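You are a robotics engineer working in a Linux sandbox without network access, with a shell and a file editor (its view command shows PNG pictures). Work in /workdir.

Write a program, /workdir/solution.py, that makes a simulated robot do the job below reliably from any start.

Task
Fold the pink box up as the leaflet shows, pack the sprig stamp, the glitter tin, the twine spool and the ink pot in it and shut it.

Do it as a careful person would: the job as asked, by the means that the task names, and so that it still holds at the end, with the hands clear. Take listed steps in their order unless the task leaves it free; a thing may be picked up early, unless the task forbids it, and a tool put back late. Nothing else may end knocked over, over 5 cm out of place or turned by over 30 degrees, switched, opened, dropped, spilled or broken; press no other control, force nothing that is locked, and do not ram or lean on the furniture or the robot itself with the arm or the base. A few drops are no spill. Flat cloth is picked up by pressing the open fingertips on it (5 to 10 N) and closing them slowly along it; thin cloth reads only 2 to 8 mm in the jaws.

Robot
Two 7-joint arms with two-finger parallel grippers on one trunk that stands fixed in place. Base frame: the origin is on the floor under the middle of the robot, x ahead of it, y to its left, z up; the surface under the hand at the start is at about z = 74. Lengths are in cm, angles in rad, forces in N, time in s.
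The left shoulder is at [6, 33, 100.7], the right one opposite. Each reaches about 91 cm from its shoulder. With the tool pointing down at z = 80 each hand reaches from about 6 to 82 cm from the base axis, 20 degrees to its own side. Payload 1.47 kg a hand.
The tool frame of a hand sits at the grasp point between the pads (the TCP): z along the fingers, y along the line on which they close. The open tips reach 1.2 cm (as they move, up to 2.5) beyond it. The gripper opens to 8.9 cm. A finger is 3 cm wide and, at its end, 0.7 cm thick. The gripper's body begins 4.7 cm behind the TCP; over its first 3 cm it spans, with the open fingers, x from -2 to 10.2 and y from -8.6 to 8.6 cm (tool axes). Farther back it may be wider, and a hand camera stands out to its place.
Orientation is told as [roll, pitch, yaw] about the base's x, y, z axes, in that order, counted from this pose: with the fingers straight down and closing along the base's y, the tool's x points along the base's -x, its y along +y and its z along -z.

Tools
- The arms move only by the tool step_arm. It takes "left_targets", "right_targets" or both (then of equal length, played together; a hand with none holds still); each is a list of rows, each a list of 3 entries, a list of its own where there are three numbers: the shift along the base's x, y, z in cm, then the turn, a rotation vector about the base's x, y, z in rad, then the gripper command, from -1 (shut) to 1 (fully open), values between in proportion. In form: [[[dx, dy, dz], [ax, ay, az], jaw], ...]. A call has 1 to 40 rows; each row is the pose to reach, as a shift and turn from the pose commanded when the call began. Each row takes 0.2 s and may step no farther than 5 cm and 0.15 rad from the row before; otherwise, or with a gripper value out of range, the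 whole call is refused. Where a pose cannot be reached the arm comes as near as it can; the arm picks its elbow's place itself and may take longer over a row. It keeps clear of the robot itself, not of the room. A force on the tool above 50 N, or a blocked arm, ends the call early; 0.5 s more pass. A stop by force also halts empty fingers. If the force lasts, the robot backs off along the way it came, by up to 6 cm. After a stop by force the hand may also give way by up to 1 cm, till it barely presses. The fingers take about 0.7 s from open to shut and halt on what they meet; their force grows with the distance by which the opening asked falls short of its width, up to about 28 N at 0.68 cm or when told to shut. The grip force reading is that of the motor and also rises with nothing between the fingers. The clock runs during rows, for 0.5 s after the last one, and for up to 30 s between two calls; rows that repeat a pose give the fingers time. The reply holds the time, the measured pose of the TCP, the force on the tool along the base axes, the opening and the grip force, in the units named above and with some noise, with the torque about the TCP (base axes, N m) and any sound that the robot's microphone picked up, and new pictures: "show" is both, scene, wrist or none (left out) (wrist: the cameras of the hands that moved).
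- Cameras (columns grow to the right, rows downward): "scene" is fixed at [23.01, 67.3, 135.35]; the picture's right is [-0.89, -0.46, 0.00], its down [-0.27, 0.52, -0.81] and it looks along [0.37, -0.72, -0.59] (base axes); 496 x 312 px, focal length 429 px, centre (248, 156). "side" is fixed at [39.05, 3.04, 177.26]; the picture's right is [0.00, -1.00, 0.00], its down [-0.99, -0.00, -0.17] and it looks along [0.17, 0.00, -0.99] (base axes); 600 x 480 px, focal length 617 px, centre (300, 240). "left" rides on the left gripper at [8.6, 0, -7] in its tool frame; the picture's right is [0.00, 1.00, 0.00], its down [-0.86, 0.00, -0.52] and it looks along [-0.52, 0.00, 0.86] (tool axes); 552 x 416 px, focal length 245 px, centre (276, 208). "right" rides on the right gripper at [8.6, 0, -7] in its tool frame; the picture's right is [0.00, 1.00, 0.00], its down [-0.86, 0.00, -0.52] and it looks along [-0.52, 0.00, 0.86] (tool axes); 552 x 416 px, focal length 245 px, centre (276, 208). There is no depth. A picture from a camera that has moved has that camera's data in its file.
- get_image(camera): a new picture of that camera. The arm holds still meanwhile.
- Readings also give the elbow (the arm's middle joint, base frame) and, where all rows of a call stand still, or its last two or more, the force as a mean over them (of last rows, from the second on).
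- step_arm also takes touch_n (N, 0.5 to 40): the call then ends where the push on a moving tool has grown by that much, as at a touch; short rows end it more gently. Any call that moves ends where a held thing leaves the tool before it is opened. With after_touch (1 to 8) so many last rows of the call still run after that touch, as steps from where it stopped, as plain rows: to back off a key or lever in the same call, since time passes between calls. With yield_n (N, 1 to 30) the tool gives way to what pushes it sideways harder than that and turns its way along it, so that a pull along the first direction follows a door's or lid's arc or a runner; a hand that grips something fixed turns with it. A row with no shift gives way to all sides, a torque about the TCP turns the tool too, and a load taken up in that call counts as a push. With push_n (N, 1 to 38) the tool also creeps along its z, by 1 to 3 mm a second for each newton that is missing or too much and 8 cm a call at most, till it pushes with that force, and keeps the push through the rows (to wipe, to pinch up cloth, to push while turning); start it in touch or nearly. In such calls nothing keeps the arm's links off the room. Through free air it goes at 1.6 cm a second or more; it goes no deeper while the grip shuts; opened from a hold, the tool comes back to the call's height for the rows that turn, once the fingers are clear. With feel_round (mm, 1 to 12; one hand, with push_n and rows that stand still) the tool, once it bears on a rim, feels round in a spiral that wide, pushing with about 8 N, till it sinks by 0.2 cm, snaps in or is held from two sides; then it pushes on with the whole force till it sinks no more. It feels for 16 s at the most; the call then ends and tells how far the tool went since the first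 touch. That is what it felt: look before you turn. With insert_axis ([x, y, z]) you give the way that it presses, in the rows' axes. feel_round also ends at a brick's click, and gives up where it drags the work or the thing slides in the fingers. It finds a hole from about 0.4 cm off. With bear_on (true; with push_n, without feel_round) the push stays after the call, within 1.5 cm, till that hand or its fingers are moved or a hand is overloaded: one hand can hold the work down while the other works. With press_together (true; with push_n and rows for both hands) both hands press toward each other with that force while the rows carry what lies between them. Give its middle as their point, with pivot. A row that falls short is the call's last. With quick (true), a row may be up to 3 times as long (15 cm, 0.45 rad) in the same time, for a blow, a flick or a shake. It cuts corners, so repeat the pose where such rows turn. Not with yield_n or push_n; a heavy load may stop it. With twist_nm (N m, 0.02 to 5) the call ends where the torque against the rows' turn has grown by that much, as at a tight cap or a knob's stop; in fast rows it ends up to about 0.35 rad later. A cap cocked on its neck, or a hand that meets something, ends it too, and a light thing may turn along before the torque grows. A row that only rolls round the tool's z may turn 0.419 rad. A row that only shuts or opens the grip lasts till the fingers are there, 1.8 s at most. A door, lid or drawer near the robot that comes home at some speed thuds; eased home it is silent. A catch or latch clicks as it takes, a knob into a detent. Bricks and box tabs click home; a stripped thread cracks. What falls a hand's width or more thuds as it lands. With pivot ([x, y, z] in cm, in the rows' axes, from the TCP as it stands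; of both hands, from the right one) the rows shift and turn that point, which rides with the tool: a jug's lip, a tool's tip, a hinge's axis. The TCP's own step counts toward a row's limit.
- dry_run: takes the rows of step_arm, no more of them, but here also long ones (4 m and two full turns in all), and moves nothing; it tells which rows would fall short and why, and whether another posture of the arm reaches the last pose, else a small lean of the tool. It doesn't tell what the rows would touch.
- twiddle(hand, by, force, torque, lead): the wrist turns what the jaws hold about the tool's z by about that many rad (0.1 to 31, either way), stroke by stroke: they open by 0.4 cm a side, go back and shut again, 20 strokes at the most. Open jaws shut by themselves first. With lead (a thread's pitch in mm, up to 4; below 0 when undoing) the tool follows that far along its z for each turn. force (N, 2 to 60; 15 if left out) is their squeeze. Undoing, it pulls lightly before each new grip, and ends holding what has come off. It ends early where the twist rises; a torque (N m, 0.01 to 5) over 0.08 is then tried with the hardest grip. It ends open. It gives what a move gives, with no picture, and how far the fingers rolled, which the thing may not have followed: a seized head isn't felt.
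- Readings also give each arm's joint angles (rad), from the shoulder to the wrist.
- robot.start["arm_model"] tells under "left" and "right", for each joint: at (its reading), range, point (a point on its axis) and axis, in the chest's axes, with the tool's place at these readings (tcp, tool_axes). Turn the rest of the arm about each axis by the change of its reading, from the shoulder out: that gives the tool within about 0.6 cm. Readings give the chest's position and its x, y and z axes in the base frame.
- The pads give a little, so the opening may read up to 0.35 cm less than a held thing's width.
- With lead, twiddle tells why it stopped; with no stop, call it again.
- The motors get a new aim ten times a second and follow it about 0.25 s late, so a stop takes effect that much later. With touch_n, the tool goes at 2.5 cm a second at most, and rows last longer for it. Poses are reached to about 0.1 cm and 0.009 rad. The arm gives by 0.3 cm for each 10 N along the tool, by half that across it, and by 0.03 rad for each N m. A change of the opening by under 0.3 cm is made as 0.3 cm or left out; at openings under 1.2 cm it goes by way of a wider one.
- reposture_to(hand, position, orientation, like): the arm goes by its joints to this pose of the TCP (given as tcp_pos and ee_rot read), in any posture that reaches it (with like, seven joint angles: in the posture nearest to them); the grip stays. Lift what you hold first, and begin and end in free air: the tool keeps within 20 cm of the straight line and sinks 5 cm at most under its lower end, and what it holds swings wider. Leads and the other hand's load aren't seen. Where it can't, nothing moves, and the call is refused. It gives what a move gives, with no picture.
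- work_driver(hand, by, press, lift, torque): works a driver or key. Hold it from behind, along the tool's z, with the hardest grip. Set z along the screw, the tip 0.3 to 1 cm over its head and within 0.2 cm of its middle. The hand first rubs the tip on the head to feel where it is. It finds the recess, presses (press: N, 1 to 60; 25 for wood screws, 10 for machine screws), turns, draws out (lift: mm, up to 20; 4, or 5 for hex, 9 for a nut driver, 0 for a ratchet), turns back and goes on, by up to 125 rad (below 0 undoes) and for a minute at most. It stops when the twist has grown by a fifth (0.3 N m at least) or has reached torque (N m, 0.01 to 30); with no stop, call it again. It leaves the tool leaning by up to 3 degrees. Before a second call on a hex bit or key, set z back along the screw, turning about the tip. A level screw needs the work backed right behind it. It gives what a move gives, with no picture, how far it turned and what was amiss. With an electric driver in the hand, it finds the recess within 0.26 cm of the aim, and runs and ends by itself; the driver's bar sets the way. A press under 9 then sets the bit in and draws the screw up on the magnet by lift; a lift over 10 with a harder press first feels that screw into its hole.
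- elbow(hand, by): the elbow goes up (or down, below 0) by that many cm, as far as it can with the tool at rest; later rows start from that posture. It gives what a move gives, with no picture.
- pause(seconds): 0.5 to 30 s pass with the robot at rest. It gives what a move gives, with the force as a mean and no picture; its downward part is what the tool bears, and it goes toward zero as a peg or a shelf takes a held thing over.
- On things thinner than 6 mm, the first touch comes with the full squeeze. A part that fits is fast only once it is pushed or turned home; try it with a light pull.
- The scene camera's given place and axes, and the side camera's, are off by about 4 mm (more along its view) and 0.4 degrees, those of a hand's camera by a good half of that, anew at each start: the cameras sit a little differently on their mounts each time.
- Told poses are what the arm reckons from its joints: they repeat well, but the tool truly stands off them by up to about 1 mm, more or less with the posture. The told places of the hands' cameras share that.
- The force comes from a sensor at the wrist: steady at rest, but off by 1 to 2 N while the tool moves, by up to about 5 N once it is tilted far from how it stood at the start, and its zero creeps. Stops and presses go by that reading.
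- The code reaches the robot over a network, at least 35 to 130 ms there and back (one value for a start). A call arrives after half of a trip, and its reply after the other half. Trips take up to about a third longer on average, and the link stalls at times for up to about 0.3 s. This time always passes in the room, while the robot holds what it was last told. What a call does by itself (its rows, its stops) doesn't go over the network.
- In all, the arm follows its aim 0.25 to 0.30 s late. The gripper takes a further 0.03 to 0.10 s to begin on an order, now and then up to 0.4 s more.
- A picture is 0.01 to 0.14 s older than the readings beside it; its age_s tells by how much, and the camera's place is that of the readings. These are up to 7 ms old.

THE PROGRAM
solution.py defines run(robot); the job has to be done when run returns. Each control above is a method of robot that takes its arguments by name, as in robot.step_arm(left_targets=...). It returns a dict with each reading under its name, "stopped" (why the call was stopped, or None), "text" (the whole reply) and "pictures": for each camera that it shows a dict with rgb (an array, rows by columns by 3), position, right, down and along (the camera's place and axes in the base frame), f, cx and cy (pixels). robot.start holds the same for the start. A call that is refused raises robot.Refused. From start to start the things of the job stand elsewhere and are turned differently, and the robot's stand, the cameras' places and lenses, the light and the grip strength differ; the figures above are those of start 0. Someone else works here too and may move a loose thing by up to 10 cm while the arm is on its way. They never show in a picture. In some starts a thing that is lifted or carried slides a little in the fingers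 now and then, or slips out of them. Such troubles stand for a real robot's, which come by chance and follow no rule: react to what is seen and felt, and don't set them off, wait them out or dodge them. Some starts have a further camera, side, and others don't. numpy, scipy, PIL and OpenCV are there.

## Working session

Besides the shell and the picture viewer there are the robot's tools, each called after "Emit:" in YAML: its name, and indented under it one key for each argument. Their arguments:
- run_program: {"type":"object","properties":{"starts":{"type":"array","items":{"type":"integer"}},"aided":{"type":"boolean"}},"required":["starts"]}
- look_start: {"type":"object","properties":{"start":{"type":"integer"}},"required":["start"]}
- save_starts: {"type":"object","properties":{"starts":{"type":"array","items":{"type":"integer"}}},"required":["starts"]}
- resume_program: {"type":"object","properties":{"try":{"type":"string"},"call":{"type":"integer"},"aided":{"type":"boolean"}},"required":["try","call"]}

Start 0 reads:
time_s: 0.0
left_tcp_pos: [42.87, 17.44, 107.92]
left_ee_rot: [0.0, 0.0, 0.001]
left_wrist_force: [0.0, 0.0, 0.0]
left_moment: [0.0, 0.0, 0.0]
left_opening: 8.88
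left_grasp_force: 0.1
left_joint angles: [0.682, -0.274, -0.241, 1.993, -0.066, 1.414, -2.681]
left_elbow: [4.4, 35.9, 130.32]
right_tcp_pos: [41.09, -21.17, 108.16]
right_ee_rot: [0.002, 0.0, 0.001]
right_wrist_force: [0.0, 0.0, 0.0]
right_moment: [0.0, 0.0, 0.0]
right_opening: 8.88
right_grasp_force: 0.1
right_joint angles: [1.405, -0.593, -0.792, 2.054, -0.408, 1.532, -2.421]
right_elbow: [7.49, -46.7, 127.09]
chest position: [0.01, 0.01, 100.7]
chest axes: [[1.0, 0.0004, 0.0], [-0.0004, 1.0, 0.0], [0.0, 0.0, 1.0]]
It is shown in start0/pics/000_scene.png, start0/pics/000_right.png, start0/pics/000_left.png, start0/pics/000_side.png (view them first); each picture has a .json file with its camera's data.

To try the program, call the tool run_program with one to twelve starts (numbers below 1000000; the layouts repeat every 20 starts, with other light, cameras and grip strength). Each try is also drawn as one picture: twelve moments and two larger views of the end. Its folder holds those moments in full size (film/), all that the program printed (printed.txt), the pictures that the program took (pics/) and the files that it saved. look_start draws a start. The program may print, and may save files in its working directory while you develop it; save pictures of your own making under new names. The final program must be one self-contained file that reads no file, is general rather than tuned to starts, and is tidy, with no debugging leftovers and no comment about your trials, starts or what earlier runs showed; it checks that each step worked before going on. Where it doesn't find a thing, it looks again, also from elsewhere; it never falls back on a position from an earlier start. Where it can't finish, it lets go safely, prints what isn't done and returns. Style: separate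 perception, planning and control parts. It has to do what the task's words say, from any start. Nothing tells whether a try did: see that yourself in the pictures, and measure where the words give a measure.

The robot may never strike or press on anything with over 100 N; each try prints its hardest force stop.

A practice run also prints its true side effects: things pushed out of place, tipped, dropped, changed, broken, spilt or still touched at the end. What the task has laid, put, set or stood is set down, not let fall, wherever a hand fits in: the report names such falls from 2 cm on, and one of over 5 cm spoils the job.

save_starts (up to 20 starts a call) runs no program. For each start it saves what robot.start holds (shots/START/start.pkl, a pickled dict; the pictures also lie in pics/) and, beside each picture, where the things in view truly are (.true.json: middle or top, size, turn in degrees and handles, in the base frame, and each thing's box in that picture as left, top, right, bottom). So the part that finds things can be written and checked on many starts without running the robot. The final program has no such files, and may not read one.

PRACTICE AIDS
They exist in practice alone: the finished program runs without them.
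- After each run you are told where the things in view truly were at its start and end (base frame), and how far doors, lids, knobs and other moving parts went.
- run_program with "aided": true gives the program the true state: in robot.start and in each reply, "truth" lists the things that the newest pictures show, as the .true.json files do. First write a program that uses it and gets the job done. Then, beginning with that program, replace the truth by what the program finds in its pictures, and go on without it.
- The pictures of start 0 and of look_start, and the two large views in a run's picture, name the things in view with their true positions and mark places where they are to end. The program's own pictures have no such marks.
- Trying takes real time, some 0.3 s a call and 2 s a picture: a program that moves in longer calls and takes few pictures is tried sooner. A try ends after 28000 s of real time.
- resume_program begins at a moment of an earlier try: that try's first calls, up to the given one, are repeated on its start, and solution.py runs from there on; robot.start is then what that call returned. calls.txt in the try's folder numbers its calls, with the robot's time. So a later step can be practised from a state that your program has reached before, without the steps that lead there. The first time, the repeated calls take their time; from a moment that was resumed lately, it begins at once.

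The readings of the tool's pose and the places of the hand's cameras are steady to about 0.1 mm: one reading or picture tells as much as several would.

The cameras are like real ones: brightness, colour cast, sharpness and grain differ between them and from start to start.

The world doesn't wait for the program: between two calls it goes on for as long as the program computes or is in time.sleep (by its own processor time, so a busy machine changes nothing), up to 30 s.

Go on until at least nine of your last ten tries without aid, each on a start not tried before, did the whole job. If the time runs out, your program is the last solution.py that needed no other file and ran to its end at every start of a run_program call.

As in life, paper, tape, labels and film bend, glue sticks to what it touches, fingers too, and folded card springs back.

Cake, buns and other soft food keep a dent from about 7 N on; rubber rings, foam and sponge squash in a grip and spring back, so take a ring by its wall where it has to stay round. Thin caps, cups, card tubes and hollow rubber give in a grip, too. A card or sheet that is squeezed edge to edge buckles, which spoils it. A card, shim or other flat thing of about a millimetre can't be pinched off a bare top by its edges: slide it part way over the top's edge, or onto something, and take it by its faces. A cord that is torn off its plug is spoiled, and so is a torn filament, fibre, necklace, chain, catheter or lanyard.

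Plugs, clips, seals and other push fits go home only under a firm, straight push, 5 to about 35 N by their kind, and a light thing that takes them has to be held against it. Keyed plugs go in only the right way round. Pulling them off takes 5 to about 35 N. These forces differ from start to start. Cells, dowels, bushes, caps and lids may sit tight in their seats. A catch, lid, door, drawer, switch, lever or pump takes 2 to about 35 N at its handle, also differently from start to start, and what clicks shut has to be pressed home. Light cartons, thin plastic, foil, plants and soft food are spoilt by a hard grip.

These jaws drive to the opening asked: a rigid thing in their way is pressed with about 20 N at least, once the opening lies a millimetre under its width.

```bash
cd /workdir; ls -laR . | head -50; cat start0/pics/*.json; nproc; free -g; python3 -c "import numpy, scipy, cv2, PIL; print(numpy.__version__, scipy.__version__, cv2.__version__, PIL.__version__)"; python3 --version
```

```text
.:
total 16
drwxr-xr-x  4 agent agent 4096 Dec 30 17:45 .
drwxr-xr-x 22 root  root  4096 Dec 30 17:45 ..
drwxr-xr-x  2 agent agent 4096 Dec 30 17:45 pics
drwxr-xr-x  3 agent agent 4096 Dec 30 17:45 start0

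./pics:
total 8
drwxr-xr-x 2 agent agent 4096 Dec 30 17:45 .
drwxr-xr-x 4 agent agent 4096 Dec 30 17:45 ..

./start0:
total 12
drwxr-xr-x 3 agent agent 4096 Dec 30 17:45 .
drwxr-xr-x 4 agent agent 4096 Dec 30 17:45 ..
drwxr-xr-x 2 agent agent 4096 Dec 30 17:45 pics

./start0/pics:
total 1252
drwxr-xr-x 2 agent agent   4096 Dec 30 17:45 .
drwxr-xr-x 3 agent agent   4096 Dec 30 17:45 ..
-rw-r--r-- 1 agent agent    193 Jan  1  1970 000_left.json
-rw-r--r-- 1 agent agent 317580 Jan  1  1970 000_left.png
-rw-r--r-- 1 agent agent    192 Jan  1  1970 000_right.json
-rw-r--r-- 1 agent agent 274694 Jan  1  1970 000_right.png
-rw-r--r-- 1 agent agent    194 Jan  1  1970 000_scene.json
-rw-r--r-- 1 agent agent 239823 Jan  1  1970 000_scene.png
-rw-r--r-- 1 agent agent    190 Jan  1  1970 000_side.json
-rw-r--r-- 1 agent agent 414188 Jan  1  1970 000_side.png
{"position": [34.41, 17.37, 114.92], "right": [-0.0004, 1.0, 0.0003], "down": [0.8546, 0.0002, 0.5192], "along": [0.5192, 0.0004, -0.8546], "f": 245.3, "cx": 276.0, "cy": 208.0, "age_s": 0.026}{"position": [32.41, -21.19, 115.17], "right": [-0.001, 1.0, 0.0019], "down": [0.8554, -0.0002, 0.518], "along": [0.518, 0.0022, -0.8554], "f": 245.3, "cx": 276.0, "cy": 208.0, "age_s": 0.042}{"position": [23.01, 67.3, 135.35], "right": [-0.8888, -0.4582, 0.0], "down": [-0.2703, 0.5243, -0.8075], "along": [0.37, -0.7177, -0.5899], "f": 428.6, "cx": 248.0, "cy": 156.0, "age_s": 0.037}{"position": [39.05, 3.04, 177.26], "right": [0.002, -1.0, 0.0], "down": [-0.9858, -0.002, -0.1679], "along": [0.1679, 0.0003, -0.9858], "f": 616.6, "cx": 300.0, "cy": 240.0, "age_s": 0.036}2
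               total        used        free      shared  buff/cache   available
Mem:               3           0           3           0           0           3
Swap:              0           0           0
2.3.5 1.16.1 4.12.0 12.3.0
Python 3.13.15
```

View /workdir/start0/pics/000_scene.png

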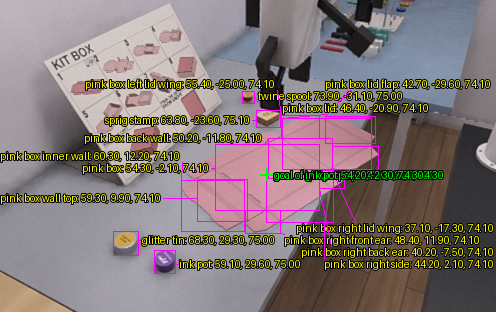

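View /workdir/start0/pics/000_side.png

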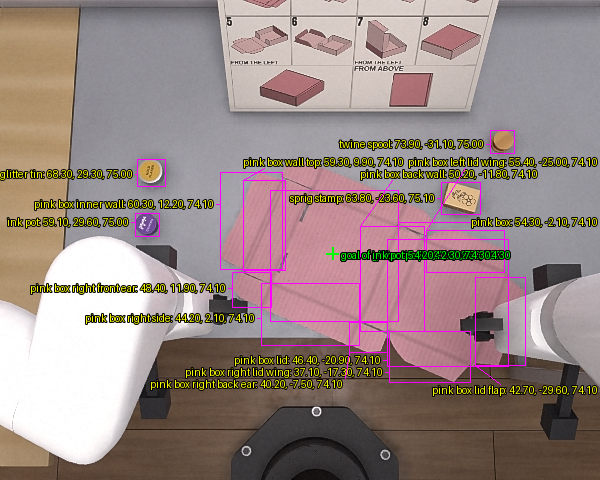

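View /workdir/start0/pics/000_left.png

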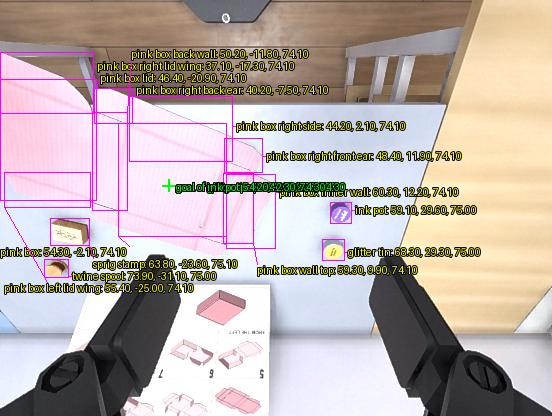

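View /workdir/start0/pics/000_right.png

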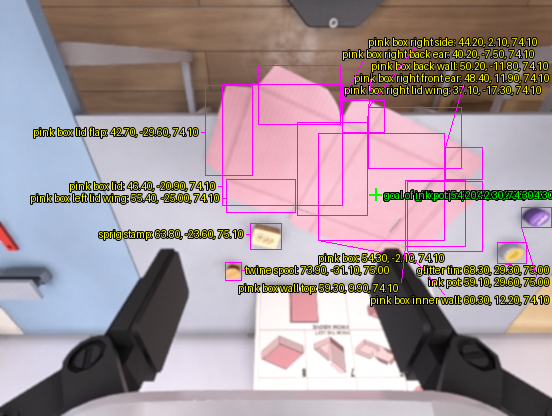

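Emit:
save_starts:
  starts: [0,1,2,3,4,5,6,7,8,9,10,11,12,13,14,15,16,17,18,19]

```text
shots/0: start.pkl, pics/000_scene.true.json, pics/000_right.true.json, pics/000_left.true.json, pics/000_side.true.json
shots/1: start.pkl, pics/000_scene.true.json, pics/000_right.true.json, pics/000_left.true.json, pics/000_side.true.json
shots/2: start.pkl, pics/000_scene.true.json, pics/000_right.true.json, pics/000_left.true.json, pics/000_side.true.json
shots/3: start.pkl, pics/000_scene.true.json, pics/000_right.true.json, pics/000_left.true.json, pics/000_side.true.json
shots/4: start.pkl, pics/000_scene.true.json, pics/000_right.true.json, pics/000_left.true.json, pics/000_side.true.json
shots/5: start.pkl, pics/000_scene.true.json, pics/000_right.true.json, pics/000_left.true.json, pics/000_side.true.json
shots/6: start.pkl, pics/000_scene.true.json, pics/000_right.true.json, pics/000_left.true.json, pics/000_side.true.json
shots/7: start.pkl, pics/000_scene.true.json, pics/000_right.true.json, pics/000_left.true.json, pics/000_side.true.json
shots/8: start.pkl, pics/000_scene.true.json, pics/000_right.true.json, pics/000_left.true.json, pics/000_side.true.json
shots/9: start.pkl, pics/000_scene.true.json, pics/000_right.true.json, pics/000_left.true.json, pics/000_side.true.json
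shots/10: start.pkl, pics/000_scene.true.json, pics/000_right.true.json, pics/000_left.true.json, pics/000_side.true.json
shots/11: start.pkl, pics/000_scene.true.json, pics/000_right.true.json, pics/000_left.true.json, pics/000_side.true.json
shots/12: start.pkl, pics/000_scene.true.json, pics/000_right.true.json, pics/000_left.true.json, pics/000_side.true.json
shots/13: start.pkl, pics/000_scene.true.json, pics/000_right.true.json, pics/000_left.true.json, pics/000_side.true.json
shots/14: start.pkl, pics/000_scene.true.json, pics/000_right.true.json, pics/000_left.true.json, pics/000_side.true.json
shots/15: start.pkl, pics/000_scene.true.json, pics/000_right.true.json, pics/000_left.true.json, pics/000_side.true.json
shots/16: start.pkl, pics/000_scene.true.json, pics/000_right.true.json, pics/000_left.true.json, pics/000_side.true.json
shots/17: start.pkl, pics/000_scene.true.json, pics/000_right.true.json, pics/000_left.true.json, pics/000_side.true.json
shots/18: start.pkl, pics/000_scene.true.json, pics/000_right.true.json, pics/000_left.true.json, pics/000_side.true.json
shots/19: start.pkl, pics/000_scene.true.json, pics/000_right.true.json, pics/000_left.true.json, pics/000_side.true.json
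```

```bash
cd /workdir; ls shots/0 shots/0/pics; for c in scene side left right; do echo $c; cat shots/0/pics/000_$c.true.json; echo; done; python3 -c "
import pickle
d=pickle.load(open('shots/0/start.pkl','rb'))
for k,v in d.items():
    if k=='pictures':
        for c,p in v.items(): print(c,{a:(b if a!='rgb' else b.shape) for a,b in p.items()})
    else: print(k,':',v)
"
```

```text
shots/0:
pics
start.pkl

shots/0/pics:
000_left.json
000_left.png
000_left.true.json
000_right.json
000_right.png
000_right.true.json
000_scene.json
000_scene.png
000_scene.true.json
000_side.json
000_side.png
000_side.true.json
scene
{"time_s": 0.0, "things": [{"name": "pink box", "centre": [54.3, -2.1, 74.1], "size": [17.3, 16.3, 0.3], "yaw": 157.0, "tilt": 0, "foot_top_z": [74.0, 74.3], "box": [215, 144, 319, 210]}, {"name": "sprig stamp", "centre": [63.8, -23.6, 75.1], "size": [4.0, 5.5, 2.2], "yaw": 163.0, "tilt": 0, "foot_top_z": [74.0, 76.2], "box": [256, 110, 280, 127]}, {"name": "pink box inside", "top": [54.2, -2.3, 74.3], "size": [14.6, 12.6], "yaw": 157.0}, {"name": "glitter tin", "centre": [68.3, 29.3, 75.0], "size": [4.3, 4.3, 2.0], "yaw": -11.0, "tilt": 0, "foot_top_z": [74.0, 76.0], "box": [113, 231, 138, 255]}, {"name": "twine spool", "centre": [73.9, -31.1, 75.0], "size": [3.4, 3.4, 2.0], "yaw": -50.0, "tilt": 0, "foot_top_z": [74.0, 76.0], "box": [242, 91, 254, 103]}, {"name": "ink pot", "centre": [59.1, 29.6, 75.0], "size": [3.6, 3.6, 2.1], "yaw": 159.0, "tilt": 0, "foot_top_z": [74.0, 76.1], "box": [154, 250, 175, 273]}, {"name": "pink box lid", "centre": [46.4, -20.9, 74.1], "moves": "turns", "axis": [-0.92, 0.39, 0.0], "pivot": [49.4, -13.8, 74.1], "now": -0.0, "shut_open": [90.0, 0.0], "box": [282, 118, 371, 169]}, {"name": "pink box right lid wing", "centre": [37.1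, -17.3, 74.1], "handles": [[35.7, -17.8, 74.1]], "moves": "turns", "axis": [0.39, 0.92, 0.0], "pivot": [38.8, -17.7, 74.1], "now": 0.0, "shut_open": [90.0, 0.0], "box": [332, 146, 378, 171]}, {"name": "pink box right front ear", "centre": [48.4, 11.9, 74.1], "handles": [[49.6, 13.8, 74.1]], "moves": "turns", "axis": [0.92, -0.39, 0.0], "pivot": [47.2, 9.3, 74.1], "now": -0.0, "shut_open": [90.0, 0.0], "box": [245, 210, 280, 233]}, {"name": "pink box lid flap", "centre": [42.7, -29.6, 74.1], "handles": [[42.3, -30.6, 74.1]], "moves": "turns", "axis": [-0.92, 0.39, 0.0], "pivot": [43.4, -27.9, 74.1], "now": 0.0, "shut_open": [90.0, 0.0], "box": [325, 116, 375, 143]}, {"name": "pink box back wall", "centre": [50.2, -11.8, 74.1], "moves": "turns", "axis": [-0.92, 0.39, 0.0], "pivot": [51.1, -9.7, 74.1], "now": -0.0, "shut_open": [90.0, 0.0], "box": [268, 138, 332, 178]}, {"name": "pink box right back ear", "centre": [40.2, -7.5, 74.1], "handles": [[39.9, -9.4, 74.1]], "moves": "turns", "axis": [-0.92, 0.39, 0.0], "pivot": [41.1, -5.1, 74.1], "now": 0.0, "shut_open": [90.0, 0.0], "box": [319, 170, 344, 188]}, {"name": "pink box left lid wing", "centre": [55.4, -25.0, 74.1], "handles": [[56.1, -26.4, 74.1]], "moves": "turns", "axis": [-0.39, -0.92, 0.0], "pivot": [54.0, -24.1, 74.1], "now": 0.0, "shut_open": [90.0, 0.0], "box": [281, 115, 319, 138]}, {"name": "pink box right side", "centre": [44.2, 2.1, 74.1], "moves": "turns", "axis": [0.39, 0.92, 0.0], "pivot": [46.3, 1.2, 74.1], "now": 0.0, "shut_open": [90.0, 0.0], "box": [266, 178, 333, 222]}, {"name": "pink box wall top", "centre": [59.3, 9.9, 74.1], "moves": "turns", "axis": [0.92, -0.39, 0.0], "pivot": [59.2, 9.5, 74.1], "now": -0.0, "shut_open": [90.0, 0.0], "box": [197, 179, 247, 221]}, {"name": "pink box inner wall",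 "centre": [60.3, 12.2, 74.1], "handles": [[60.9, 13.5, 74.1]], "moves": "turns", "axis": [0.92, -0.39, 0.0], "pivot": [59.4, 10.1, 74.1], "now": 0.0, "shut_open": [90.0, 0.0], "box": [181, 180, 244, 231]}]}
side
{"time_s": 0.0, "things": [{"name": "pink box", "centre": [54.3, -2.1, 74.1], "size": [17.3, 16.3, 0.3], "yaw": 157.0, "tilt": 0, "foot_top_z": [74.0, 74.3], "box": [270, 190, 398, 321]}, {"name": "sprig stamp", "centre": [63.8, -23.6, 75.1], "size": [4.0, 5.5, 2.2], "yaw": 163.0, "tilt": 0, "foot_top_z": [74.0, 76.2], "box": [441, 182, 480, 214]}, {"name": "pink box inside", "top": [54.2, -2.3, 74.3], "size": [14.6, 12.6], "yaw": 157.0}, {"name": "glitter tin", "centre": [68.3, 29.3, 75.0], "size": [4.3, 4.3, 2.0], "yaw": -11.0, "tilt": 0, "foot_top_z": [74.0, 76.0], "box": [137, 159, 165, 186]}, {"name": "twine spool", "centre": [73.9, -31.1, 75.0], "size": [3.4, 3.4, 2.0], "yaw": -50.0, "tilt": 0, "foot_top_z": [74.0, 76.0], "box": [490, 130, 514, 153]}, {"name": "ink pot", "centre": [59.1, 29.6, 75.0], "size": [3.6, 3.6, 2.1], "yaw": 159.0, "tilt": 0, "foot_top_z": [74.0, 76.1], "box": [135, 213, 159, 236]}, {"name": "pink box lid", "centre": [46.4, -20.9, 74.1], "moves": "turns", "axis": [-0.92, 0.39, 0.0], "pivot": [49.4, -13.8, 74.1], "now": -0.0, "shut_open": [90.0, 0.0], "box": [387, 239, 508, 366]}, {"name": "pink box right lid wing", "centre": [37.1, -17.3, 74.1], "handles": [[35.7, -17.8, 74.1]], "moves": "turns", "axis": [0.39, 0.92, 0.0], "pivot": [38.8, -17.7, 74.1], "now": 0.0, "shut_open": [90.0, 0.0], "box": [389, 331, 470, 382]}, {"name": "pink box right front ear", "centre": [48.4, 11.9, 74.1], "handles": [[49.6, 13.8, 74.1]], "moves": "turns", "axis": [0.92, -0.39, 0.0], "pivot": [47.2, 9.3, 74.1], "now": -0.0, "shut_open": [90.0, 0.0], "box":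 [232, 272, 271, 307]}, {"name": "pink box lid flap", "centre": [42.7, -29.6, 74.1], "handles": [[42.3, -30.6, 74.1]], "moves": "turns", "axis": [-0.92, 0.39, 0.0], "pivot": [43.4, -27.9, 74.1], "now": 0.0, "shut_open": [90.0, 0.0], "box": [475, 277, 525, 365]}, {"name": "pink box back wall", "centre": [50.2, -11.8, 74.1], "moves": "turns", "axis": [-0.92, 0.39, 0.0], "pivot": [51.1, -9.7, 74.1], "now": -0.0, "shut_open": [90.0, 0.0], "box": [360, 226, 424, 331]}, {"name": "pink box right back ear", "centre": [40.2, -7.5, 74.1], "handles": [[39.9, -9.4, 74.1]], "moves": "turns", "axis": [-0.92, 0.39, 0.0], "pivot": [41.1, -5.1, 74.1], "now": 0.0, "shut_open": [90.0, 0.0], "box": [349, 322, 387, 352]}, {"name": "pink box left lid wing", "centre": [55.4, -25.0, 74.1], "handles": [[56.1, -26.4, 74.1]], "moves": "turns", "axis": [-0.39, -0.92, 0.0], "pivot": [54.0, -24.1, 74.1], "now": 0.0, "shut_open": [90.0, 0.0], "box": [426, 230, 504, 272]}, {"name": "pink box right side", "centre": [44.2, 2.1, 74.1], "moves": "turns", "axis": [0.39, 0.92, 0.0], "pivot": [46.3, 1.2, 74.1], "now": 0.0, "shut_open": [90.0, 0.0], "box": [261, 283, 359, 345]}, {"name": "pink box wall top", "centre": [59.3, 9.9, 74.1], "moves": "turns", "axis": [0.92, -0.39, 0.0], "pivot": [59.2, 9.5, 74.1], "now": -0.0, "shut_open": [90.0, 0.0], "box": [243, 180, 285, 270]}, {"name": "pink box inner wall", "centre": [60.3, 12.2, 74.1], "handles": [[60.9, 13.5, 74.1]], "moves": "turns", "axis": [0.92, -0.39, 0.0], "pivot": [59.4, 10.1, 74.1], "now": 0.0, "shut_open": [90.0, 0.0], "box": [220, 172, 282, 269]}]}
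left
{"time_s": 0.0, "things": [{"name": "pink box", "centre": [54.3, -2.1, 74.1], "size": [17.3, 16.3, 0.3], "yaw": 157.0, "tilt": 0, "foot_top_z": [74.0, 74.3], "box": [118, 123, 226, 236]}, {"name": "sprig stamp", "centre": [63.8, -23.6, 75.1], "size": [4.0, 5.5, 2.2], "yaw": 163.0, "tilt": 0, "foot_top_z": [74.0, 76.2], "box": [50, 218, 89, 245]}, {"name": "pink box inside", "top": [54.2, -2.3, 74.3], "size": [14.6, 12.6], "yaw": 157.0}, {"name": "glitter tin", "centre": [68.3, 29.3, 75.0], "size": [4.3, 4.3, 2.0], "yaw": -11.0, "tilt": 0, "foot_top_z": [74.0, 76.0], "box": [322, 239, 344, 260]}, {"name": "twine spool", "centre": [73.9, -31.1, 75.0], "size": [3.4, 3.4, 2.0], "yaw": -50.0, "tilt": 0, "foot_top_z": [74.0, 76.0], "box": [44, 259, 68, 277]}, {"name": "ink pot", "centre": [59.1, 29.6, 75.0], "size": [3.6, 3.6, 2.1], "yaw": 159.0, "tilt": 0, "foot_top_z": [74.0, 76.1], "box": [330, 202, 351, 223]}, {"name": "pink box lid", "centre": [46.4, -20.9, 74.1], "moves": "turns", "axis": [-0.92, 0.39, 0.0], "pivot": [49.4, -13.8, 74.1], "now": -0.0, "shut_open": [90.0, 0.0], "box": [0, 79, 96, 200]}, {"name": "pink box right lid wing", "centre": [37.1, -17.3, 74.1], "handles": [[35.7, -17.8, 74.1]], "moves": "turns", "axis": [0.39, 0.92, 0.0], "pivot": [38.8, -17.7, 74.1], "now": 0.0, "shut_open": [90.0, 0.0], "box": [0, 52, 93, 113]}, {"name": "pink box right front ear", "centre": [48.4, 11.9, 74.1], "handles": [[49.6, 13.8, 74.1]], "moves": "turns", "axis": [0.92, -0.39, 0.0], "pivot": [47.2, 9.3, 74.1], "now": -0.0, "shut_open": [90.0, 0.0], "box": [224, 138, 262, 172]}, {"name": "pink box lid flap", "centre": [42.7, -29.6, 74.1], "handles": [[42.3, -30.6, 74.1]], "moves": "turns", "axis": [-0.92, 0.39, 0.0], "pivot": [43.4, -27.9, 74.1], "now": 0.0, "shut_open":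 [90.0, 0.0]}, {"name": "pink box back wall", "centre": [50.2, -11.8, 74.1], "moves": "turns", "axis": [-0.92, 0.39, 0.0], "pivot": [51.1, -9.7, 74.1], "now": -0.0, "shut_open": [90.0, 0.0], "box": [92, 112, 127, 210]}, {"name": "pink box right back ear", "centre": [40.2, -7.5, 74.1], "handles": [[39.9, -9.4, 74.1]], "moves": "turns", "axis": [-0.92, 0.39, 0.0], "pivot": [41.1, -5.1, 74.1], "now": 0.0, "shut_open": [90.0, 0.0], "box": [94, 88, 132, 123]}, {"name": "pink box left lid wing", "centre": [55.4, -25.0, 74.1], "handles": [[56.1, -26.4, 74.1]], "moves": "turns", "axis": [-0.39, -0.92, 0.0], "pivot": [54.0, -24.1, 74.1], "now": 0.0, "shut_open": [90.0, 0.0], "box": [4, 172, 90, 207]}, {"name": "pink box right side", "centre": [44.2, 2.1, 74.1], "moves": "turns", "axis": [0.39, 0.92, 0.0], "pivot": [46.3, 1.2, 74.1], "now": 0.0, "shut_open": [90.0, 0.0], "box": [129, 96, 232, 161]}, {"name": "pink box wall top", "centre": [59.3, 9.9, 74.1], "moves": "turns", "axis": [0.92, -0.39, 0.0], "pivot": [59.2, 9.5, 74.1], "now": -0.0, "shut_open": [90.0, 0.0], "box": [223, 173, 253, 243]}, {"name": "pink box inner wall", "centre": [60.3, 12.2, 74.1], "handles": [[60.9, 13.5, 74.1]], "moves": "turns", "axis": [0.92, -0.39, 0.0], "pivot": [59.4, 10.1, 74.1], "now": 0.0, "shut_open": [90.0, 0.0], "box": [226, 174, 275, 248]}]}
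right
{"time_s": 0.0, "things": [{"name": "pink box", "centre": [54.3, -2.1, 74.1], "size": [17.3, 16.3, 0.3], "yaw": 157.0, "tilt": 0, "foot_top_z": [74.0, 74.3], "box": [318, 133, 444, 240]}, {"name": "sprig stamp", "centre": [63.8, -23.6, 75.1], "size": [4.0, 5.5, 2.2], "yaw": 163.0, "tilt": 0, "foot_top_z": [74.0, 76.2], "box": [250, 223, 281, 249]}, {"name": "pink box inside", "top": [54.2, -2.3, 74.3], "size": [14.6, 12.6], "yaw": 157.0}, {"name": "glitter tin", "centre": [68.3, 29.3, 75.0], "size": [4.3, 4.3, 2.0], "yaw": -11.0, "tilt": 0, "foot_top_z": [74.0, 76.0], "box": [497, 242, 526, 263]}, {"name": "twine spool", "centre": [73.9, -31.1, 75.0], "size": [3.4, 3.4, 2.0], "yaw": -50.0, "tilt": 0, "foot_top_z": [74.0, 76.0], "box": [225, 262, 241, 280]}, {"name": "ink pot", "centre": [59.1, 29.6, 75.0], "size": [3.6, 3.6, 2.1], "yaw": 159.0, "tilt": 0, "foot_top_z": [74.0, 76.1], "box": [521, 207, 551, 227]}, {"name": "pink box lid", "centre": [46.4, -20.9, 74.1], "moves": "turns", "axis": [-0.92, 0.39, 0.0], "pivot": [49.4, -13.8, 74.1], "now": -0.0, "shut_open": [90.0, 0.0], "box": [222, 84, 342, 205]}, {"name": "pink box right lid wing", "centre": [37.1, -17.3, 74.1], "handles": [[35.7, -17.8, 74.1]], "moves": "turns", "axis": [0.39, 0.92, 0.0], "pivot": [38.8, -17.7, 74.1], "now": 0.0, "shut_open": [90.0, 0.0], "box": [258, 65, 340, 124]}, {"name": "pink box right front ear", "centre": [48.4, 11.9, 74.1], "handles": [[49.6, 13.8, 74.1]], "moves": "turns", "axis": [0.92, -0.39, 0.0], "pivot": [47.2, 9.3, 74.1], "now": -0.0, "shut_open": [90.0, 0.0], "box": [445, 147, 482, 179]}, {"name": "pink box lid flap", "centre": [42.7, -29.6, 74.1], "handles": [[42.3, -30.6, 74.1]], "moves": "turns", "axis": [-0.92, 0.39, 0.0], "pivot": [43.4, -27.9, 74.1], "now": 0.0,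 "shut_open": [90.0, 0.0], "box": [205, 85, 252, 175]}, {"name": "pink box back wall", "centre": [50.2, -11.8, 74.1], "moves": "turns", "axis": [-0.92, 0.39, 0.0], "pivot": [51.1, -9.7, 74.1], "now": -0.0, "shut_open": [90.0, 0.0], "box": [297, 122, 367, 215]}, {"name": "pink box right back ear", "centre": [40.2, -7.5, 74.1], "handles": [[39.9, -9.4, 74.1]], "moves": "turns", "axis": [-0.92, 0.39, 0.0], "pivot": [41.1, -5.1, 74.1], "now": 0.0, "shut_open": [90.0, 0.0], "box": [342, 100, 384, 132]}, {"name": "pink box left lid wing", "centre": [55.4, -25.0, 74.1], "handles": [[56.1, -26.4, 74.1]], "moves": "turns", "axis": [-0.39, -0.92, 0.0], "pivot": [54.0, -24.1, 74.1], "now": 0.0, "shut_open": [90.0, 0.0], "box": [226, 179, 295, 212]}, {"name": "pink box right side", "centre": [44.2, 2.1, 74.1], "moves": "turns", "axis": [0.39, 0.92, 0.0], "pivot": [46.3, 1.2, 74.1], "now": 0.0, "shut_open": [90.0, 0.0], "box": [368, 107, 461, 168]}, {"name": "pink box wall top", "centre": [59.3, 9.9, 74.1], "moves": "turns", "axis": [0.92, -0.39, 0.0], "pivot": [59.2, 9.5, 74.1], "now": -0.0, "shut_open": [90.0, 0.0], "box": [405, 180, 465, 246]}, {"name": "pink box inner wall", "centre": [60.3, 12.2, 74.1], "handles": [[60.9, 13.5, 74.1]], "moves": "turns", "axis": [0.92, -0.39, 0.0], "pivot": [59.4, 10.1, 74.1], "now": 0.0, "shut_open": [90.0, 0.0], "box": [407, 181, 482, 251]}]}
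stopped : None
text : time_s: 0.0
left_tcp_pos: [42.87, 17.44, 107.92]
left_ee_rot: [0.0, 0.0, 0.001]
left_wrist_force: [0.0, 0.0, 0.0]
left_moment: [0.0, 0.0, 0.0]
left_opening: 8.88
left_grasp_force: 0.1
left_joint angles: [0.682, -0.274, -0.241, 1.993, -0.066, 1.414, -2.681]
left_elbow: [4.4, 35.9, 130.32]
right_tcp_pos: [41.09, -21.17, 108.16]
right_ee_rot: [0.002, 0.0, 0.001]
right_wrist_force: [0.0, 0.0, 0.0]
right_moment: [0.0, 0.0, 0.0]
right_opening: 8.88
right_grasp_force: 0.1
right_joint angles: [1.405, -0.593, -0.792, 2.054, -0.408, 1.532, -2.421]
right_elbow: [7.49, -46.7, 127.09]
chest position: [0.01, 0.01, 100.7]
chest axes: [[1.0, 0.0004, 0.0], [-0.0004, 1.0, 0.0], [0.0, 0.0, 1.0]]
time_s : 0.0
left_tcp_pos : [42.87, 17.44, 107.92]
left_ee_rot : [0.0, 0.0, 0.001]
left_wrist_force : [0.0, 0.0, 0.0]
left_moment : [0.0, 0.0, 0.0]
left_opening : 8.88
left_grasp_force : 0.1
left_joint angles : [0.682, -0.274, -0.241, 1.993, -0.066, 1.414, -2.681]
left_elbow : [4.4, 35.9, 130.32]
right_tcp_pos : [41.09, -21.17, 108.16]
right_ee_rot : [0.002, 0.0, 0.001]
right_wrist_force : [0.0, 0.0, 0.0]
right_moment : [0.0, 0.0, 0.0]
right_opening : 8.88
right_grasp_force : 0.1
right_joint angles : [1.405, -0.593, -0.792, 2.054, -0.408, 1.532, -2.421]
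right_elbow : [7.49, -46.7, 127.09]
chest position : [0.01, 0.01, 100.7]
chest axes : [[1.0, 0.0004, 0.0], [-0.0004, 1.0, 0.0], [0.0, 0.0, 1.0]]
scene {'position': array([ 23.01,  67.3 , 135.35]), 'right': array([-0.8888, -0.4582,  0.    ]), 'down': array([-0.2703,  0.5243, -0.8075]), 'along': array([ 0.37  , -0.7177, -0.5899]), 'f': 428.6, 'cx': 248.0, 'cy': 156.0, 'age_s': 0.037, 'rgb': (312, 496, 3)}
right {'position': array([ 32.41, -21.19, 115.17]), 'right': array([-0.001 ,  1.    ,  0.0019]), 'down': array([ 8.554e-01, -2.000e-04,  5.180e-01]), 'along': array([ 0.518 ,  0.0022, -0.8554]), 'f': 245.3, 'cx': 276.0, 'cy': 208.0, 'age_s': 0.042, 'rgb': (416, 552, 3)}
left {'position': array([ 34.41,  17.37, 114.92]), 'right': array([-4.e-04,  1.e+00,  3.e-04]), 'down': array([8.546e-01, 2.000e-04, 5.192e-01]), 'along': array([ 5.192e-01,  4.000e-04, -8.546e-01]), 'f': 245.3, 'cx': 276.0, 'cy': 208.0, 'age_s': 0.026, 'rgb': (416, 552, 3)}
side {'position': array([ 39.05,   3.04, 177.26]), 'right': array([ 0.002, -1.   ,  0.   ]), 'down': array([-0.9858, -0.002 , -0.1679]), 'along': array([ 1.679e-01,  3.000e-04, -9.858e-01]), 'f': 616.6, 'cx': 300.0, 'cy': 240.0, 'age_s': 0.036, 'rgb': (480, 600, 3)}
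arm_model : {'left': {'at': [0.6819, -0.27402, -0.24103, 1.99334, -0.06597, 1.41441, -2.68083], 'range': [[-3.05433, 3.05433], [-2.02458, 2.05949], [-3.05433, 3.05433], [-0.05236, 3.15905], [-3.05433, 3.05433], [-1.65806, 3.10669], [-3.05433, 3.05433]], 'point': [[6.0, 33.0, 0.0], [6.0, 33.0, 0.0], [-0.15, 38.0, 28.21], [4.45, 35.88, 29.59], [36.07, 20.78, 31.91], [36.07, 20.78, 31.91], [42.89, 17.41, 22.22]], 'axis': [[0.0, 0.0, -1.0], [0.6303, 0.7764, 0.0], [0.21, -0.1705, -0.9627], [0.4337, 0.8988, -0.0646], [-0.8853, 0.4383, 0.1551], [0.4438, 0.8961, 0.0005], [-0.0008, -0.0002, 1.0]], 'slides': [False, False, False, False, False, False, False], 'tcp': [42.9, 17.42, 7.24], 'tool_axes': [[-1.0, -0.0009, -0.0008], [-0.0009, 1.0, 0.0002], [0.0008, 0.0002, -1.0]]}, 'right': {'at': [1.40447, -0.59306, -0.79203, 2.05495, -0.40806, 1.53153, -2.4206], 'range': [[-3.05433, 3.05433], [-2.02458, 2.05949], [-3.05433, 3.05433], [-0.05236, 3.15905], [-3.05433, 3.05433], [-1.65806, 3.10669], [-3.05433, 3.05433]], 'point': [[6.0, -33.0, 0.0], [6.0, -33.0, 0.0], [3.29, -49.15, 24.3], [7.48, -46.75, 26.36], [35.4, -26.26, 32.14], [35.4, -26.26, 32.14], [41.1, -21.22, 22.44]], 'axis': [[0.0, 0.0, 1.0], [-0.9862, 0.1656, 0.0], [-0.0926, -0.5511, 0.8293], [-0.5949, 0.6985, 0.3978], [0.7497, 0.6606, -0.0386], [-0.6611, 0.7503, 0.0015], [-0.0005, 0.0015, -1.0]], 'slides': [False, False, False, False, False, False, False], 'tcp': [41.09, -21.2, 7.46], 'tool_axes': [[-1.0, -0.0012, 0.0005], [-0.0012, 1.0, 0.0015], [-0.0005, 0.0015, -1.0]]}}
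```

```bash
cd /workdir; mkdir -p v; python3 -c "
from PIL import Image
import os
for name,rng in (('a',range(0,6)),('b',range(6,12)),('c',range(12,20))):
    n=len(rng)
    W=Image.new('RGB',(496*3,312*((n+2)//3)))
    for i,s in enumerate(rng):
        W.paste(Image.open(f'shots/{s}/pics/000_scene.png').resize((496,312)),(496*(i%3),312*(i//3)))
    W.save(f'v/scene_{name}.png')
im=Image.open('shots/0/pics/000_side.png'); im.resize((1500,1200),Image.LANCZOS).save('v/side0.png')
im=Image.open('shots/0/pics/000_scene.png'); im.resize((496*3,312*3),Image.LANCZOS).save('v/scene0.png')
"
python3 - <<'E'
import json,pickle
for s in range(20):
    d=pickle.load(open(f'/workdir/shots/{s}/start.pkl','rb'))
    T={}
    for c in d['pictures']:
        for t in json.load(open(f'/workdir/shots/{s}/pics/000_{c}.true.json'))['things']: T[t['name']]=t
    print(s,list(d['pictures']),d['left_tcp_pos'],d['right_tcp_pos'],d['chest position'], d['pictures']['scene']['position'])
    for n,t in T.items():
        if 'size' in t: print('   ',n,t.get('centre',t.get('top')),t['size'],t['yaw'])
E
```

```text
0 ['scene', 'right', 'left', 'side'] [42.87, 17.44, 107.92] [41.09, -21.17, 108.16] [0.01, 0.01, 100.7] [ 23.01  67.3  135.35]
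    pink box [54.3, -2.1, 74.1] [17.3, 16.3, 0.3] 157.0
    sprig stamp [63.8, -23.6, 75.1] [4.0, 5.5, 2.2] 163.0
    pink box inside [54.2, -2.3, 74.3] [14.6, 12.6] 157.0
    glitter tin [68.3, 29.3, 75.0] [4.3, 4.3, 2.0] -11.0
    twine spool [73.9, -31.1, 75.0] [3.4, 3.4, 2.0] -50.0
    ink pot [59.1, 29.6, 75.0] [3.6, 3.6, 2.1] 159.0
1 ['scene', 'right', 'left', 'side'] [44.4, 23.16, 104.38] [58.69, -25.45, 97.59] [-0.02, 0.02, 100.7] [ 66.18  59.08 162.23]
    pink box [50.2, 6.5, 74.1] [17.3, 16.3, 0.3] 174.0
    sprig stamp [46.7, -33.4, 75.1] [4.0, 5.5, 2.2] 28.0
    pink box inside [50.2, 6.4, 74.3] [14.6, 12.6] 174.0
    glitter tin [70.8, 35.1, 75.0] [4.3, 4.3, 2.0] -50.0
    twine spool [65.7, -11.8, 75.0] [3.4, 3.4, 2.0] -30.0
    ink pot [83.6, 27.0, 75.0] [3.6, 3.6, 2.1] -155.0
2 ['scene', 'right', 'left', 'side'] [41.52, 20.52, 108.07] [45.1, -10.25, 97.97] [-0.01, 0.01, 100.7] [ -3.26 -98.28 153.25]
    pink box [45.3, 9.8, 74.1] [17.3, 16.3, 0.3] -165.0
    sprig stamp [57.6, -39.5, 75.1] [4.0, 5.5, 2.2] 161.0
    pink box inside [45.4, 9.6, 74.3] [14.6, 12.6] -165.0
    glitter tin [73.2, 34.6, 75.0] [4.3, 4.3, 2.0] -118.0
    twine spool [66.6, -26.3, 75.0] [3.4, 3.4, 2.0] -157.0
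    ink pot [49.7, 40.0, 75.0] [3.6, 3.6, 2.1] -156.0
3 ['scene', 'right', 'left', 'side'] [44.35, 13.26, 99.31] [42.61, -18.09, 105.28] [-0.01, -0.01, 100.71] [ 12.75  93.5  166.84]
    pink box [48.9, 0.7, 74.1] [17.3, 16.3, 0.3] 9.0
    sprig stamp [74.0, -37.1, 75.1] [4.0, 5.5, 2.2] 151.0
    pink box inside [48.8, 0.9, 74.3] [14.6, 12.6] 9.0
    glitter tin [68.0, 3.6, 75.0] [4.3, 4.3, 2.0] -170.0
    twine spool [54.7, -28.9, 75.0] [3.4, 3.4, 2.0] -58.0
    ink pot [71.4, 31.8, 75.0] [3.6, 3.6, 2.1] 12.0
4 ['scene', 'right', 'left', 'side'] [45.32, 35.33, 104.26] [37.88, -9.91, 107.01] [0.01, -0.0, 100.71] [  5.82 -95.62 152.13]
    pink box [46.2, 12.5, 74.1] [17.3, 16.3, 0.3] 180.0
    sprig stamp [50.7, -25.9, 75.1] [4.0, 5.5, 2.2] -114.0
    pink box inside [46.2, 12.3, 74.3] [14.6, 12.6] 180.0
    glitter tin [54.2, 34.6, 75.0] [4.3, 4.3, 2.0] 50.0
    twine spool [60.2, -28.7, 75.0] [3.4, 3.4, 2.0] -69.0
    ink pot [51.9, 42.0, 75.0] [3.6, 3.6, 2.1] 142.0
5 ['scene', 'right', 'left', 'side'] [38.72, 25.42, 106.08] [45.26, -9.61, 97.62] [-0.01, 0.01, 100.69] [ 54.73  75.33 150.13]
    pink box [51.8, 15.5, 74.1] [17.3, 16.3, 0.3] -179.0
    sprig stamp [55.8, -28.5, 75.1] [4.0, 5.5, 2.2] -11.0
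    pink box inside [51.8, 15.3, 74.3] [14.6, 12.6] -179.0
    glitter tin [77.4, 23.5, 75.0] [4.3, 4.3, 2.0] 177.0
    twine spool [73.5, -31.7, 75.0] [3.4, 3.4, 2.0] -19.0
    ink pot [59.2, 40.3, 75.0] [3.6, 3.6, 2.1] -58.0
6 ['scene', 'right', 'left', 'side'] [48.46, 24.25, 100.79] [44.64, -12.21, 97.76] [-0.02, 0.02, 100.7] [ 17.    78.23 134.2 ]
    pink box [43.4, 7.6, 74.1] [17.3, 16.3, 0.3] 167.0
    sprig stamp [51.2, -28.5, 75.1] [4.0, 5.5, 2.2] -169.0
    pink box inside [43.4, 7.4, 74.3] [14.6, 12.6] 167.0
    glitter tin [33.1, 27.0, 75.0] [4.3, 4.3, 2.0] 172.0
    twine spool [58.2, -26.9, 75.0] [3.4, 3.4, 2.0] -92.0
    ink pot [66.3, 33.3, 75.0] [3.6, 3.6, 2.1] -145.0
7 ['scene', 'right', 'left', 'side'] [44.43, 29.64, 98.32] [37.43, -11.44, 108.14] [0.01, -0.01, 100.71] [ -0.81  39.29 160.86]
    pink box [39.0, -2.5, 74.1] [17.3, 16.3, 0.3] 173.0
    sprig stamp [56.5, 0.8, 75.1] [4.0, 5.5, 2.2] 175.0
    pink box inside [39.0, -2.7, 74.3] [14.6, 12.6] 173.0
    glitter tin [60.8, 34.0, 75.0] [4.3, 4.3, 2.0] -115.0
    twine spool [52.6, -20.1, 75.0] [3.4, 3.4, 2.0] 68.0
    ink pot [45.7, 31.7, 75.0] [3.6, 3.6, 2.1] 129.0
8 ['scene', 'right', 'left', 'side'] [46.89, 25.46, 102.44] [37.96, -9.62, 107.82] [-0.0, 0.0, 100.69] [  2.9  -90.33 161.94]
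    pink box [46.4, 11.1, 74.1] [17.3, 16.3, 0.3] 143.0
    sprig stamp [60.8, -29.8, 75.1] [4.0, 5.5, 2.2] 123.0
    pink box inside [46.3, 11.0, 74.3] [14.6, 12.6] 143.0
    glitter tin [74.5, 34.5, 75.0] [4.3, 4.3, 2.0] 6.0
    twine spool [45.4, -23.0, 75.0] [3.4, 3.4, 2.0] -50.0
    ink pot [60.5, 29.6, 75.0] [3.6, 3.6, 2.1] -115.0
9 ['scene', 'right', 'left', 'side'] [46.01, 27.24, 100.28] [43.91, -14.61, 103.87] [-0.0, 0.01, 100.7] [ 12.94  40.03 160.19]
    pink box [41.5, 0.2, 74.1] [17.3, 16.3, 0.3] -19.0
    sprig stamp [55.9, -16.9, 75.1] [4.0, 5.5, 2.2] -49.0
    pink box inside [41.5, 0.4, 74.3] [14.6, 12.6] -19.0
    glitter tin [78.2, 25.5, 75.0] [4.3, 4.3, 2.0] -30.0
    twine spool [34.7, -27.8, 75.0] [3.4, 3.4, 2.0] -116.0
    ink pot [57.9, 34.9, 75.0] [3.6, 3.6, 2.1] -145.0
10 ['scene', 'right', 'left', 'side'] [39.54, 24.1, 108.16] [44.14, -13.93, 98.65] [0.0, 0.0, 100.7] [ 79.44  94.32 180.09]
    pink box [56.8, 12.9, 74.1] [17.3, 16.3, 0.3] -177.0
    sprig stamp [67.4, -38.0, 75.1] [4.0, 5.5, 2.2] -50.0
    pink box inside [56.8, 12.7, 74.3] [14.6, 12.6] -177.0
    glitter tin [60.8, 41.2, 75.0] [4.3, 4.3, 2.0] -101.0
    twine spool [68.7, -28.4, 75.0] [3.4, 3.4, 2.0] -7.0
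    ink pot [93.1, 31.7, 75.0] [3.6, 3.6, 2.1] -117.0
11 ['scene', 'right', 'left', 'side'] [38.72, 25.31, 107.05] [43.91, -14.66, 103.53] [-0.01, -0.01, 100.7] [ 63.88 -48.67 153.68]
    pink box [52.7, 14.3, 74.1] [17.3, 16.3, 0.3] -164.0
    sprig stamp [50.0, -22.8, 75.1] [4.0, 5.5, 2.2] 147.0
    pink box inside [52.8, 14.2, 74.3] [14.6, 12.6] -164.0
    glitter tin [67.6, 40.5, 75.0] [4.3, 4.3, 2.0] 143.0
    twine spool [59.0, -23.0, 75.0] [3.4, 3.4, 2.0] -32.0
    ink pot [69.3, 21.2, 75.0] [3.6, 3.6, 2.1] -35.0
12 ['scene', 'right', 'left', 'side'] [43.23, 16.45, 102.36] [43.43, -16.02, 107.15] [-0.0, 0.03, 100.71] [ 61.09 -66.71 150.13]
    pink box [41.0, 4.2, 74.1] [17.3, 16.3, 0.3] -175.0
    sprig stamp [56.5, -31.7, 75.1] [4.0, 5.5, 2.2] -47.0
    pink box inside [41.1, 4.0, 74.3] [14.6, 12.6] -175.0
    glitter tin [38.3, 29.3, 75.0] [4.3, 4.3, 2.0] -52.0
    twine spool [70.1, -28.7, 75.0] [3.4, 3.4, 2.0] -1.0
    ink pot [63.0, 28.6, 75.0] [3.6, 3.6, 2.1] -55.0
13 ['scene', 'right', 'left', 'side'] [41.91, 19.6, 102.53] [43.33, -16.17, 102.74] [0.0, 0.01, 100.7] [ 67.26  59.48 161.11]
    pink box [59.0, 4.8, 74.1] [17.3, 16.3, 0.3] 144.0
    sprig stamp [65.7, -34.3, 75.1] [4.0, 5.5, 2.2] -86.0
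    pink box inside [58.9, 4.6, 74.3] [14.6, 12.6] 144.0
    glitter tin [80.9, 36.6, 75.0] [4.3, 4.3, 2.0] 85.0
    twine spool [77.8, -20.0, 75.0] [3.4, 3.4, 2.0] 135.0
    ink pot [54.8, 32.2, 75.0] [3.6, 3.6, 2.1] 10.0
14 ['scene', 'right', 'left', 'side'] [40.64, 22.15, 106.44] [43.13, -16.96, 100.92] [-0.02, -0.01, 100.7] [ 26.58 -63.3  144.  ]
    pink box [39.6, 3.2, 74.1] [17.3, 16.3, 0.3] 167.0
    sprig stamp [57.0, -10.3, 75.1] [4.0, 5.5, 2.2] -21.0
    pink box inside [39.6, 3.0, 74.3] [14.6, 12.6] 167.0
    glitter tin [49.1, 38.8, 75.0] [4.3, 4.3, 2.0] 62.0
    twine spool [49.8, -32.1, 75.0] [3.4, 3.4, 2.0] -73.0
    ink pot [70.4, 30.8, 75.0] [3.6, 3.6, 2.1] 133.0
15 ['scene', 'right', 'left', 'side'] [37.32, 11.77, 106.84] [45.75, -26.39, 98.29] [-0.02, -0.02, 100.71] [ 16.19  68.33 146.54]
    pink box [43.3, -9.5, 74.1] [17.3, 16.3, 0.3] -15.0
    sprig stamp [73.8, -35.5, 75.1] [4.0, 5.5, 2.2] 130.0
    pink box inside [43.4, -9.3, 74.3] [14.6, 12.6] -15.0
    glitter tin [65.5, 24.0, 75.0] [4.3, 4.3, 2.0] 121.0
    twine spool [40.3, -34.8, 75.0] [3.4, 3.4, 2.0] 122.0
    ink pot [34.9, 27.0, 75.0] [3.6, 3.6, 2.1] 45.0
16 ['scene', 'right', 'left', 'side'] [42.09, 19.18, 106.56] [46.56, -16.59, 100.58] [0.0, 0.0, 100.69] [ 82.77 -63.18 151.04]
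    pink box [51.3, 2.7, 74.1] [17.3, 16.3, 0.3] -151.0
    sprig stamp [53.0, -34.4, 75.1] [4.0, 5.5, 2.2] 39.0
    pink box inside [51.4, 2.6, 74.3] [14.6, 12.6] -151.0
    glitter tin [62.7, 27.7, 75.0] [4.3, 4.3, 2.0] -153.0
    twine spool [82.8, -28.2, 75.0] [3.4, 3.4, 2.0] -1.0
    ink pot [56.0, 34.1, 75.0] [3.6, 3.6, 2.1] 1.0
17 ['scene', 'right', 'left', 'side'] [41.51, 20.46, 105.95] [37.81, -10.11, 106.88] [-0.0, -0.0, 100.71] [ 68.01 -90.3  170.26]
    pink box [44.1, 12.4, 74.1] [17.3, 16.3, 0.3] -176.0
    sprig stamp [42.3, -30.4, 75.1] [4.0, 5.5, 2.2] -153.0
    pink box inside [44.1, 12.2, 74.3] [14.6, 12.6] -176.0
    glitter tin [69.9, 36.5, 75.0] [4.3, 4.3, 2.0] -175.0
    twine spool [63.1, -19.6, 75.0] [3.4, 3.4, 2.0] 113.0
    ink pot [54.5, 39.3, 75.0] [3.6, 3.6, 2.1] 149.0
18 ['scene', 'right', 'left', 'side'] [43.08, 16.93, 107.53] [44.55, -12.53, 102.18] [0.02, 0.01, 100.7] [ -0.55  86.87 170.03]
    pink box [56.9, 2.7, 74.1] [17.3, 16.3, 0.3] -1.0
    sprig stamp [51.1, -21.6, 75.1] [4.0, 5.5, 2.2] -43.0
    pink box inside [56.9, 2.9, 74.3] [14.6, 12.6] -1.0
    glitter tin [64.2, 42.8, 75.0] [4.3, 4.3, 2.0] 75.0
    twine spool [60.4, -42.9, 75.0] [3.4, 3.4, 2.0] 80.0
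    ink pot [72.1, 37.4, 75.0] [3.6, 3.6, 2.1] -126.0
19 ['scene', 'right', 'left', 'side'] [39.92, 23.33, 108.01] [36.68, -13.57, 107.63] [-0.0, -0.0, 100.7] [ 23.52 -71.13 134.83]
    pink box [44.8, 11.2, 74.1] [17.3, 16.3, 0.3] 145.0
    sprig stamp [49.5, -13.6, 75.1] [4.0, 5.5, 2.2] 138.0
    pink box inside [44.7, 11.0, 74.3] [14.6, 12.6] 145.0
    glitter tin [68.2, 31.0, 75.0] [4.3, 4.3, 2.0] 69.0
    twine spool [52.0, -34.6, 75.0] [3.4, 3.4, 2.0] -147.0
    ink pot [55.8, 35.9, 75.0] [3.6, 3.6, 2.1] 144.0
```

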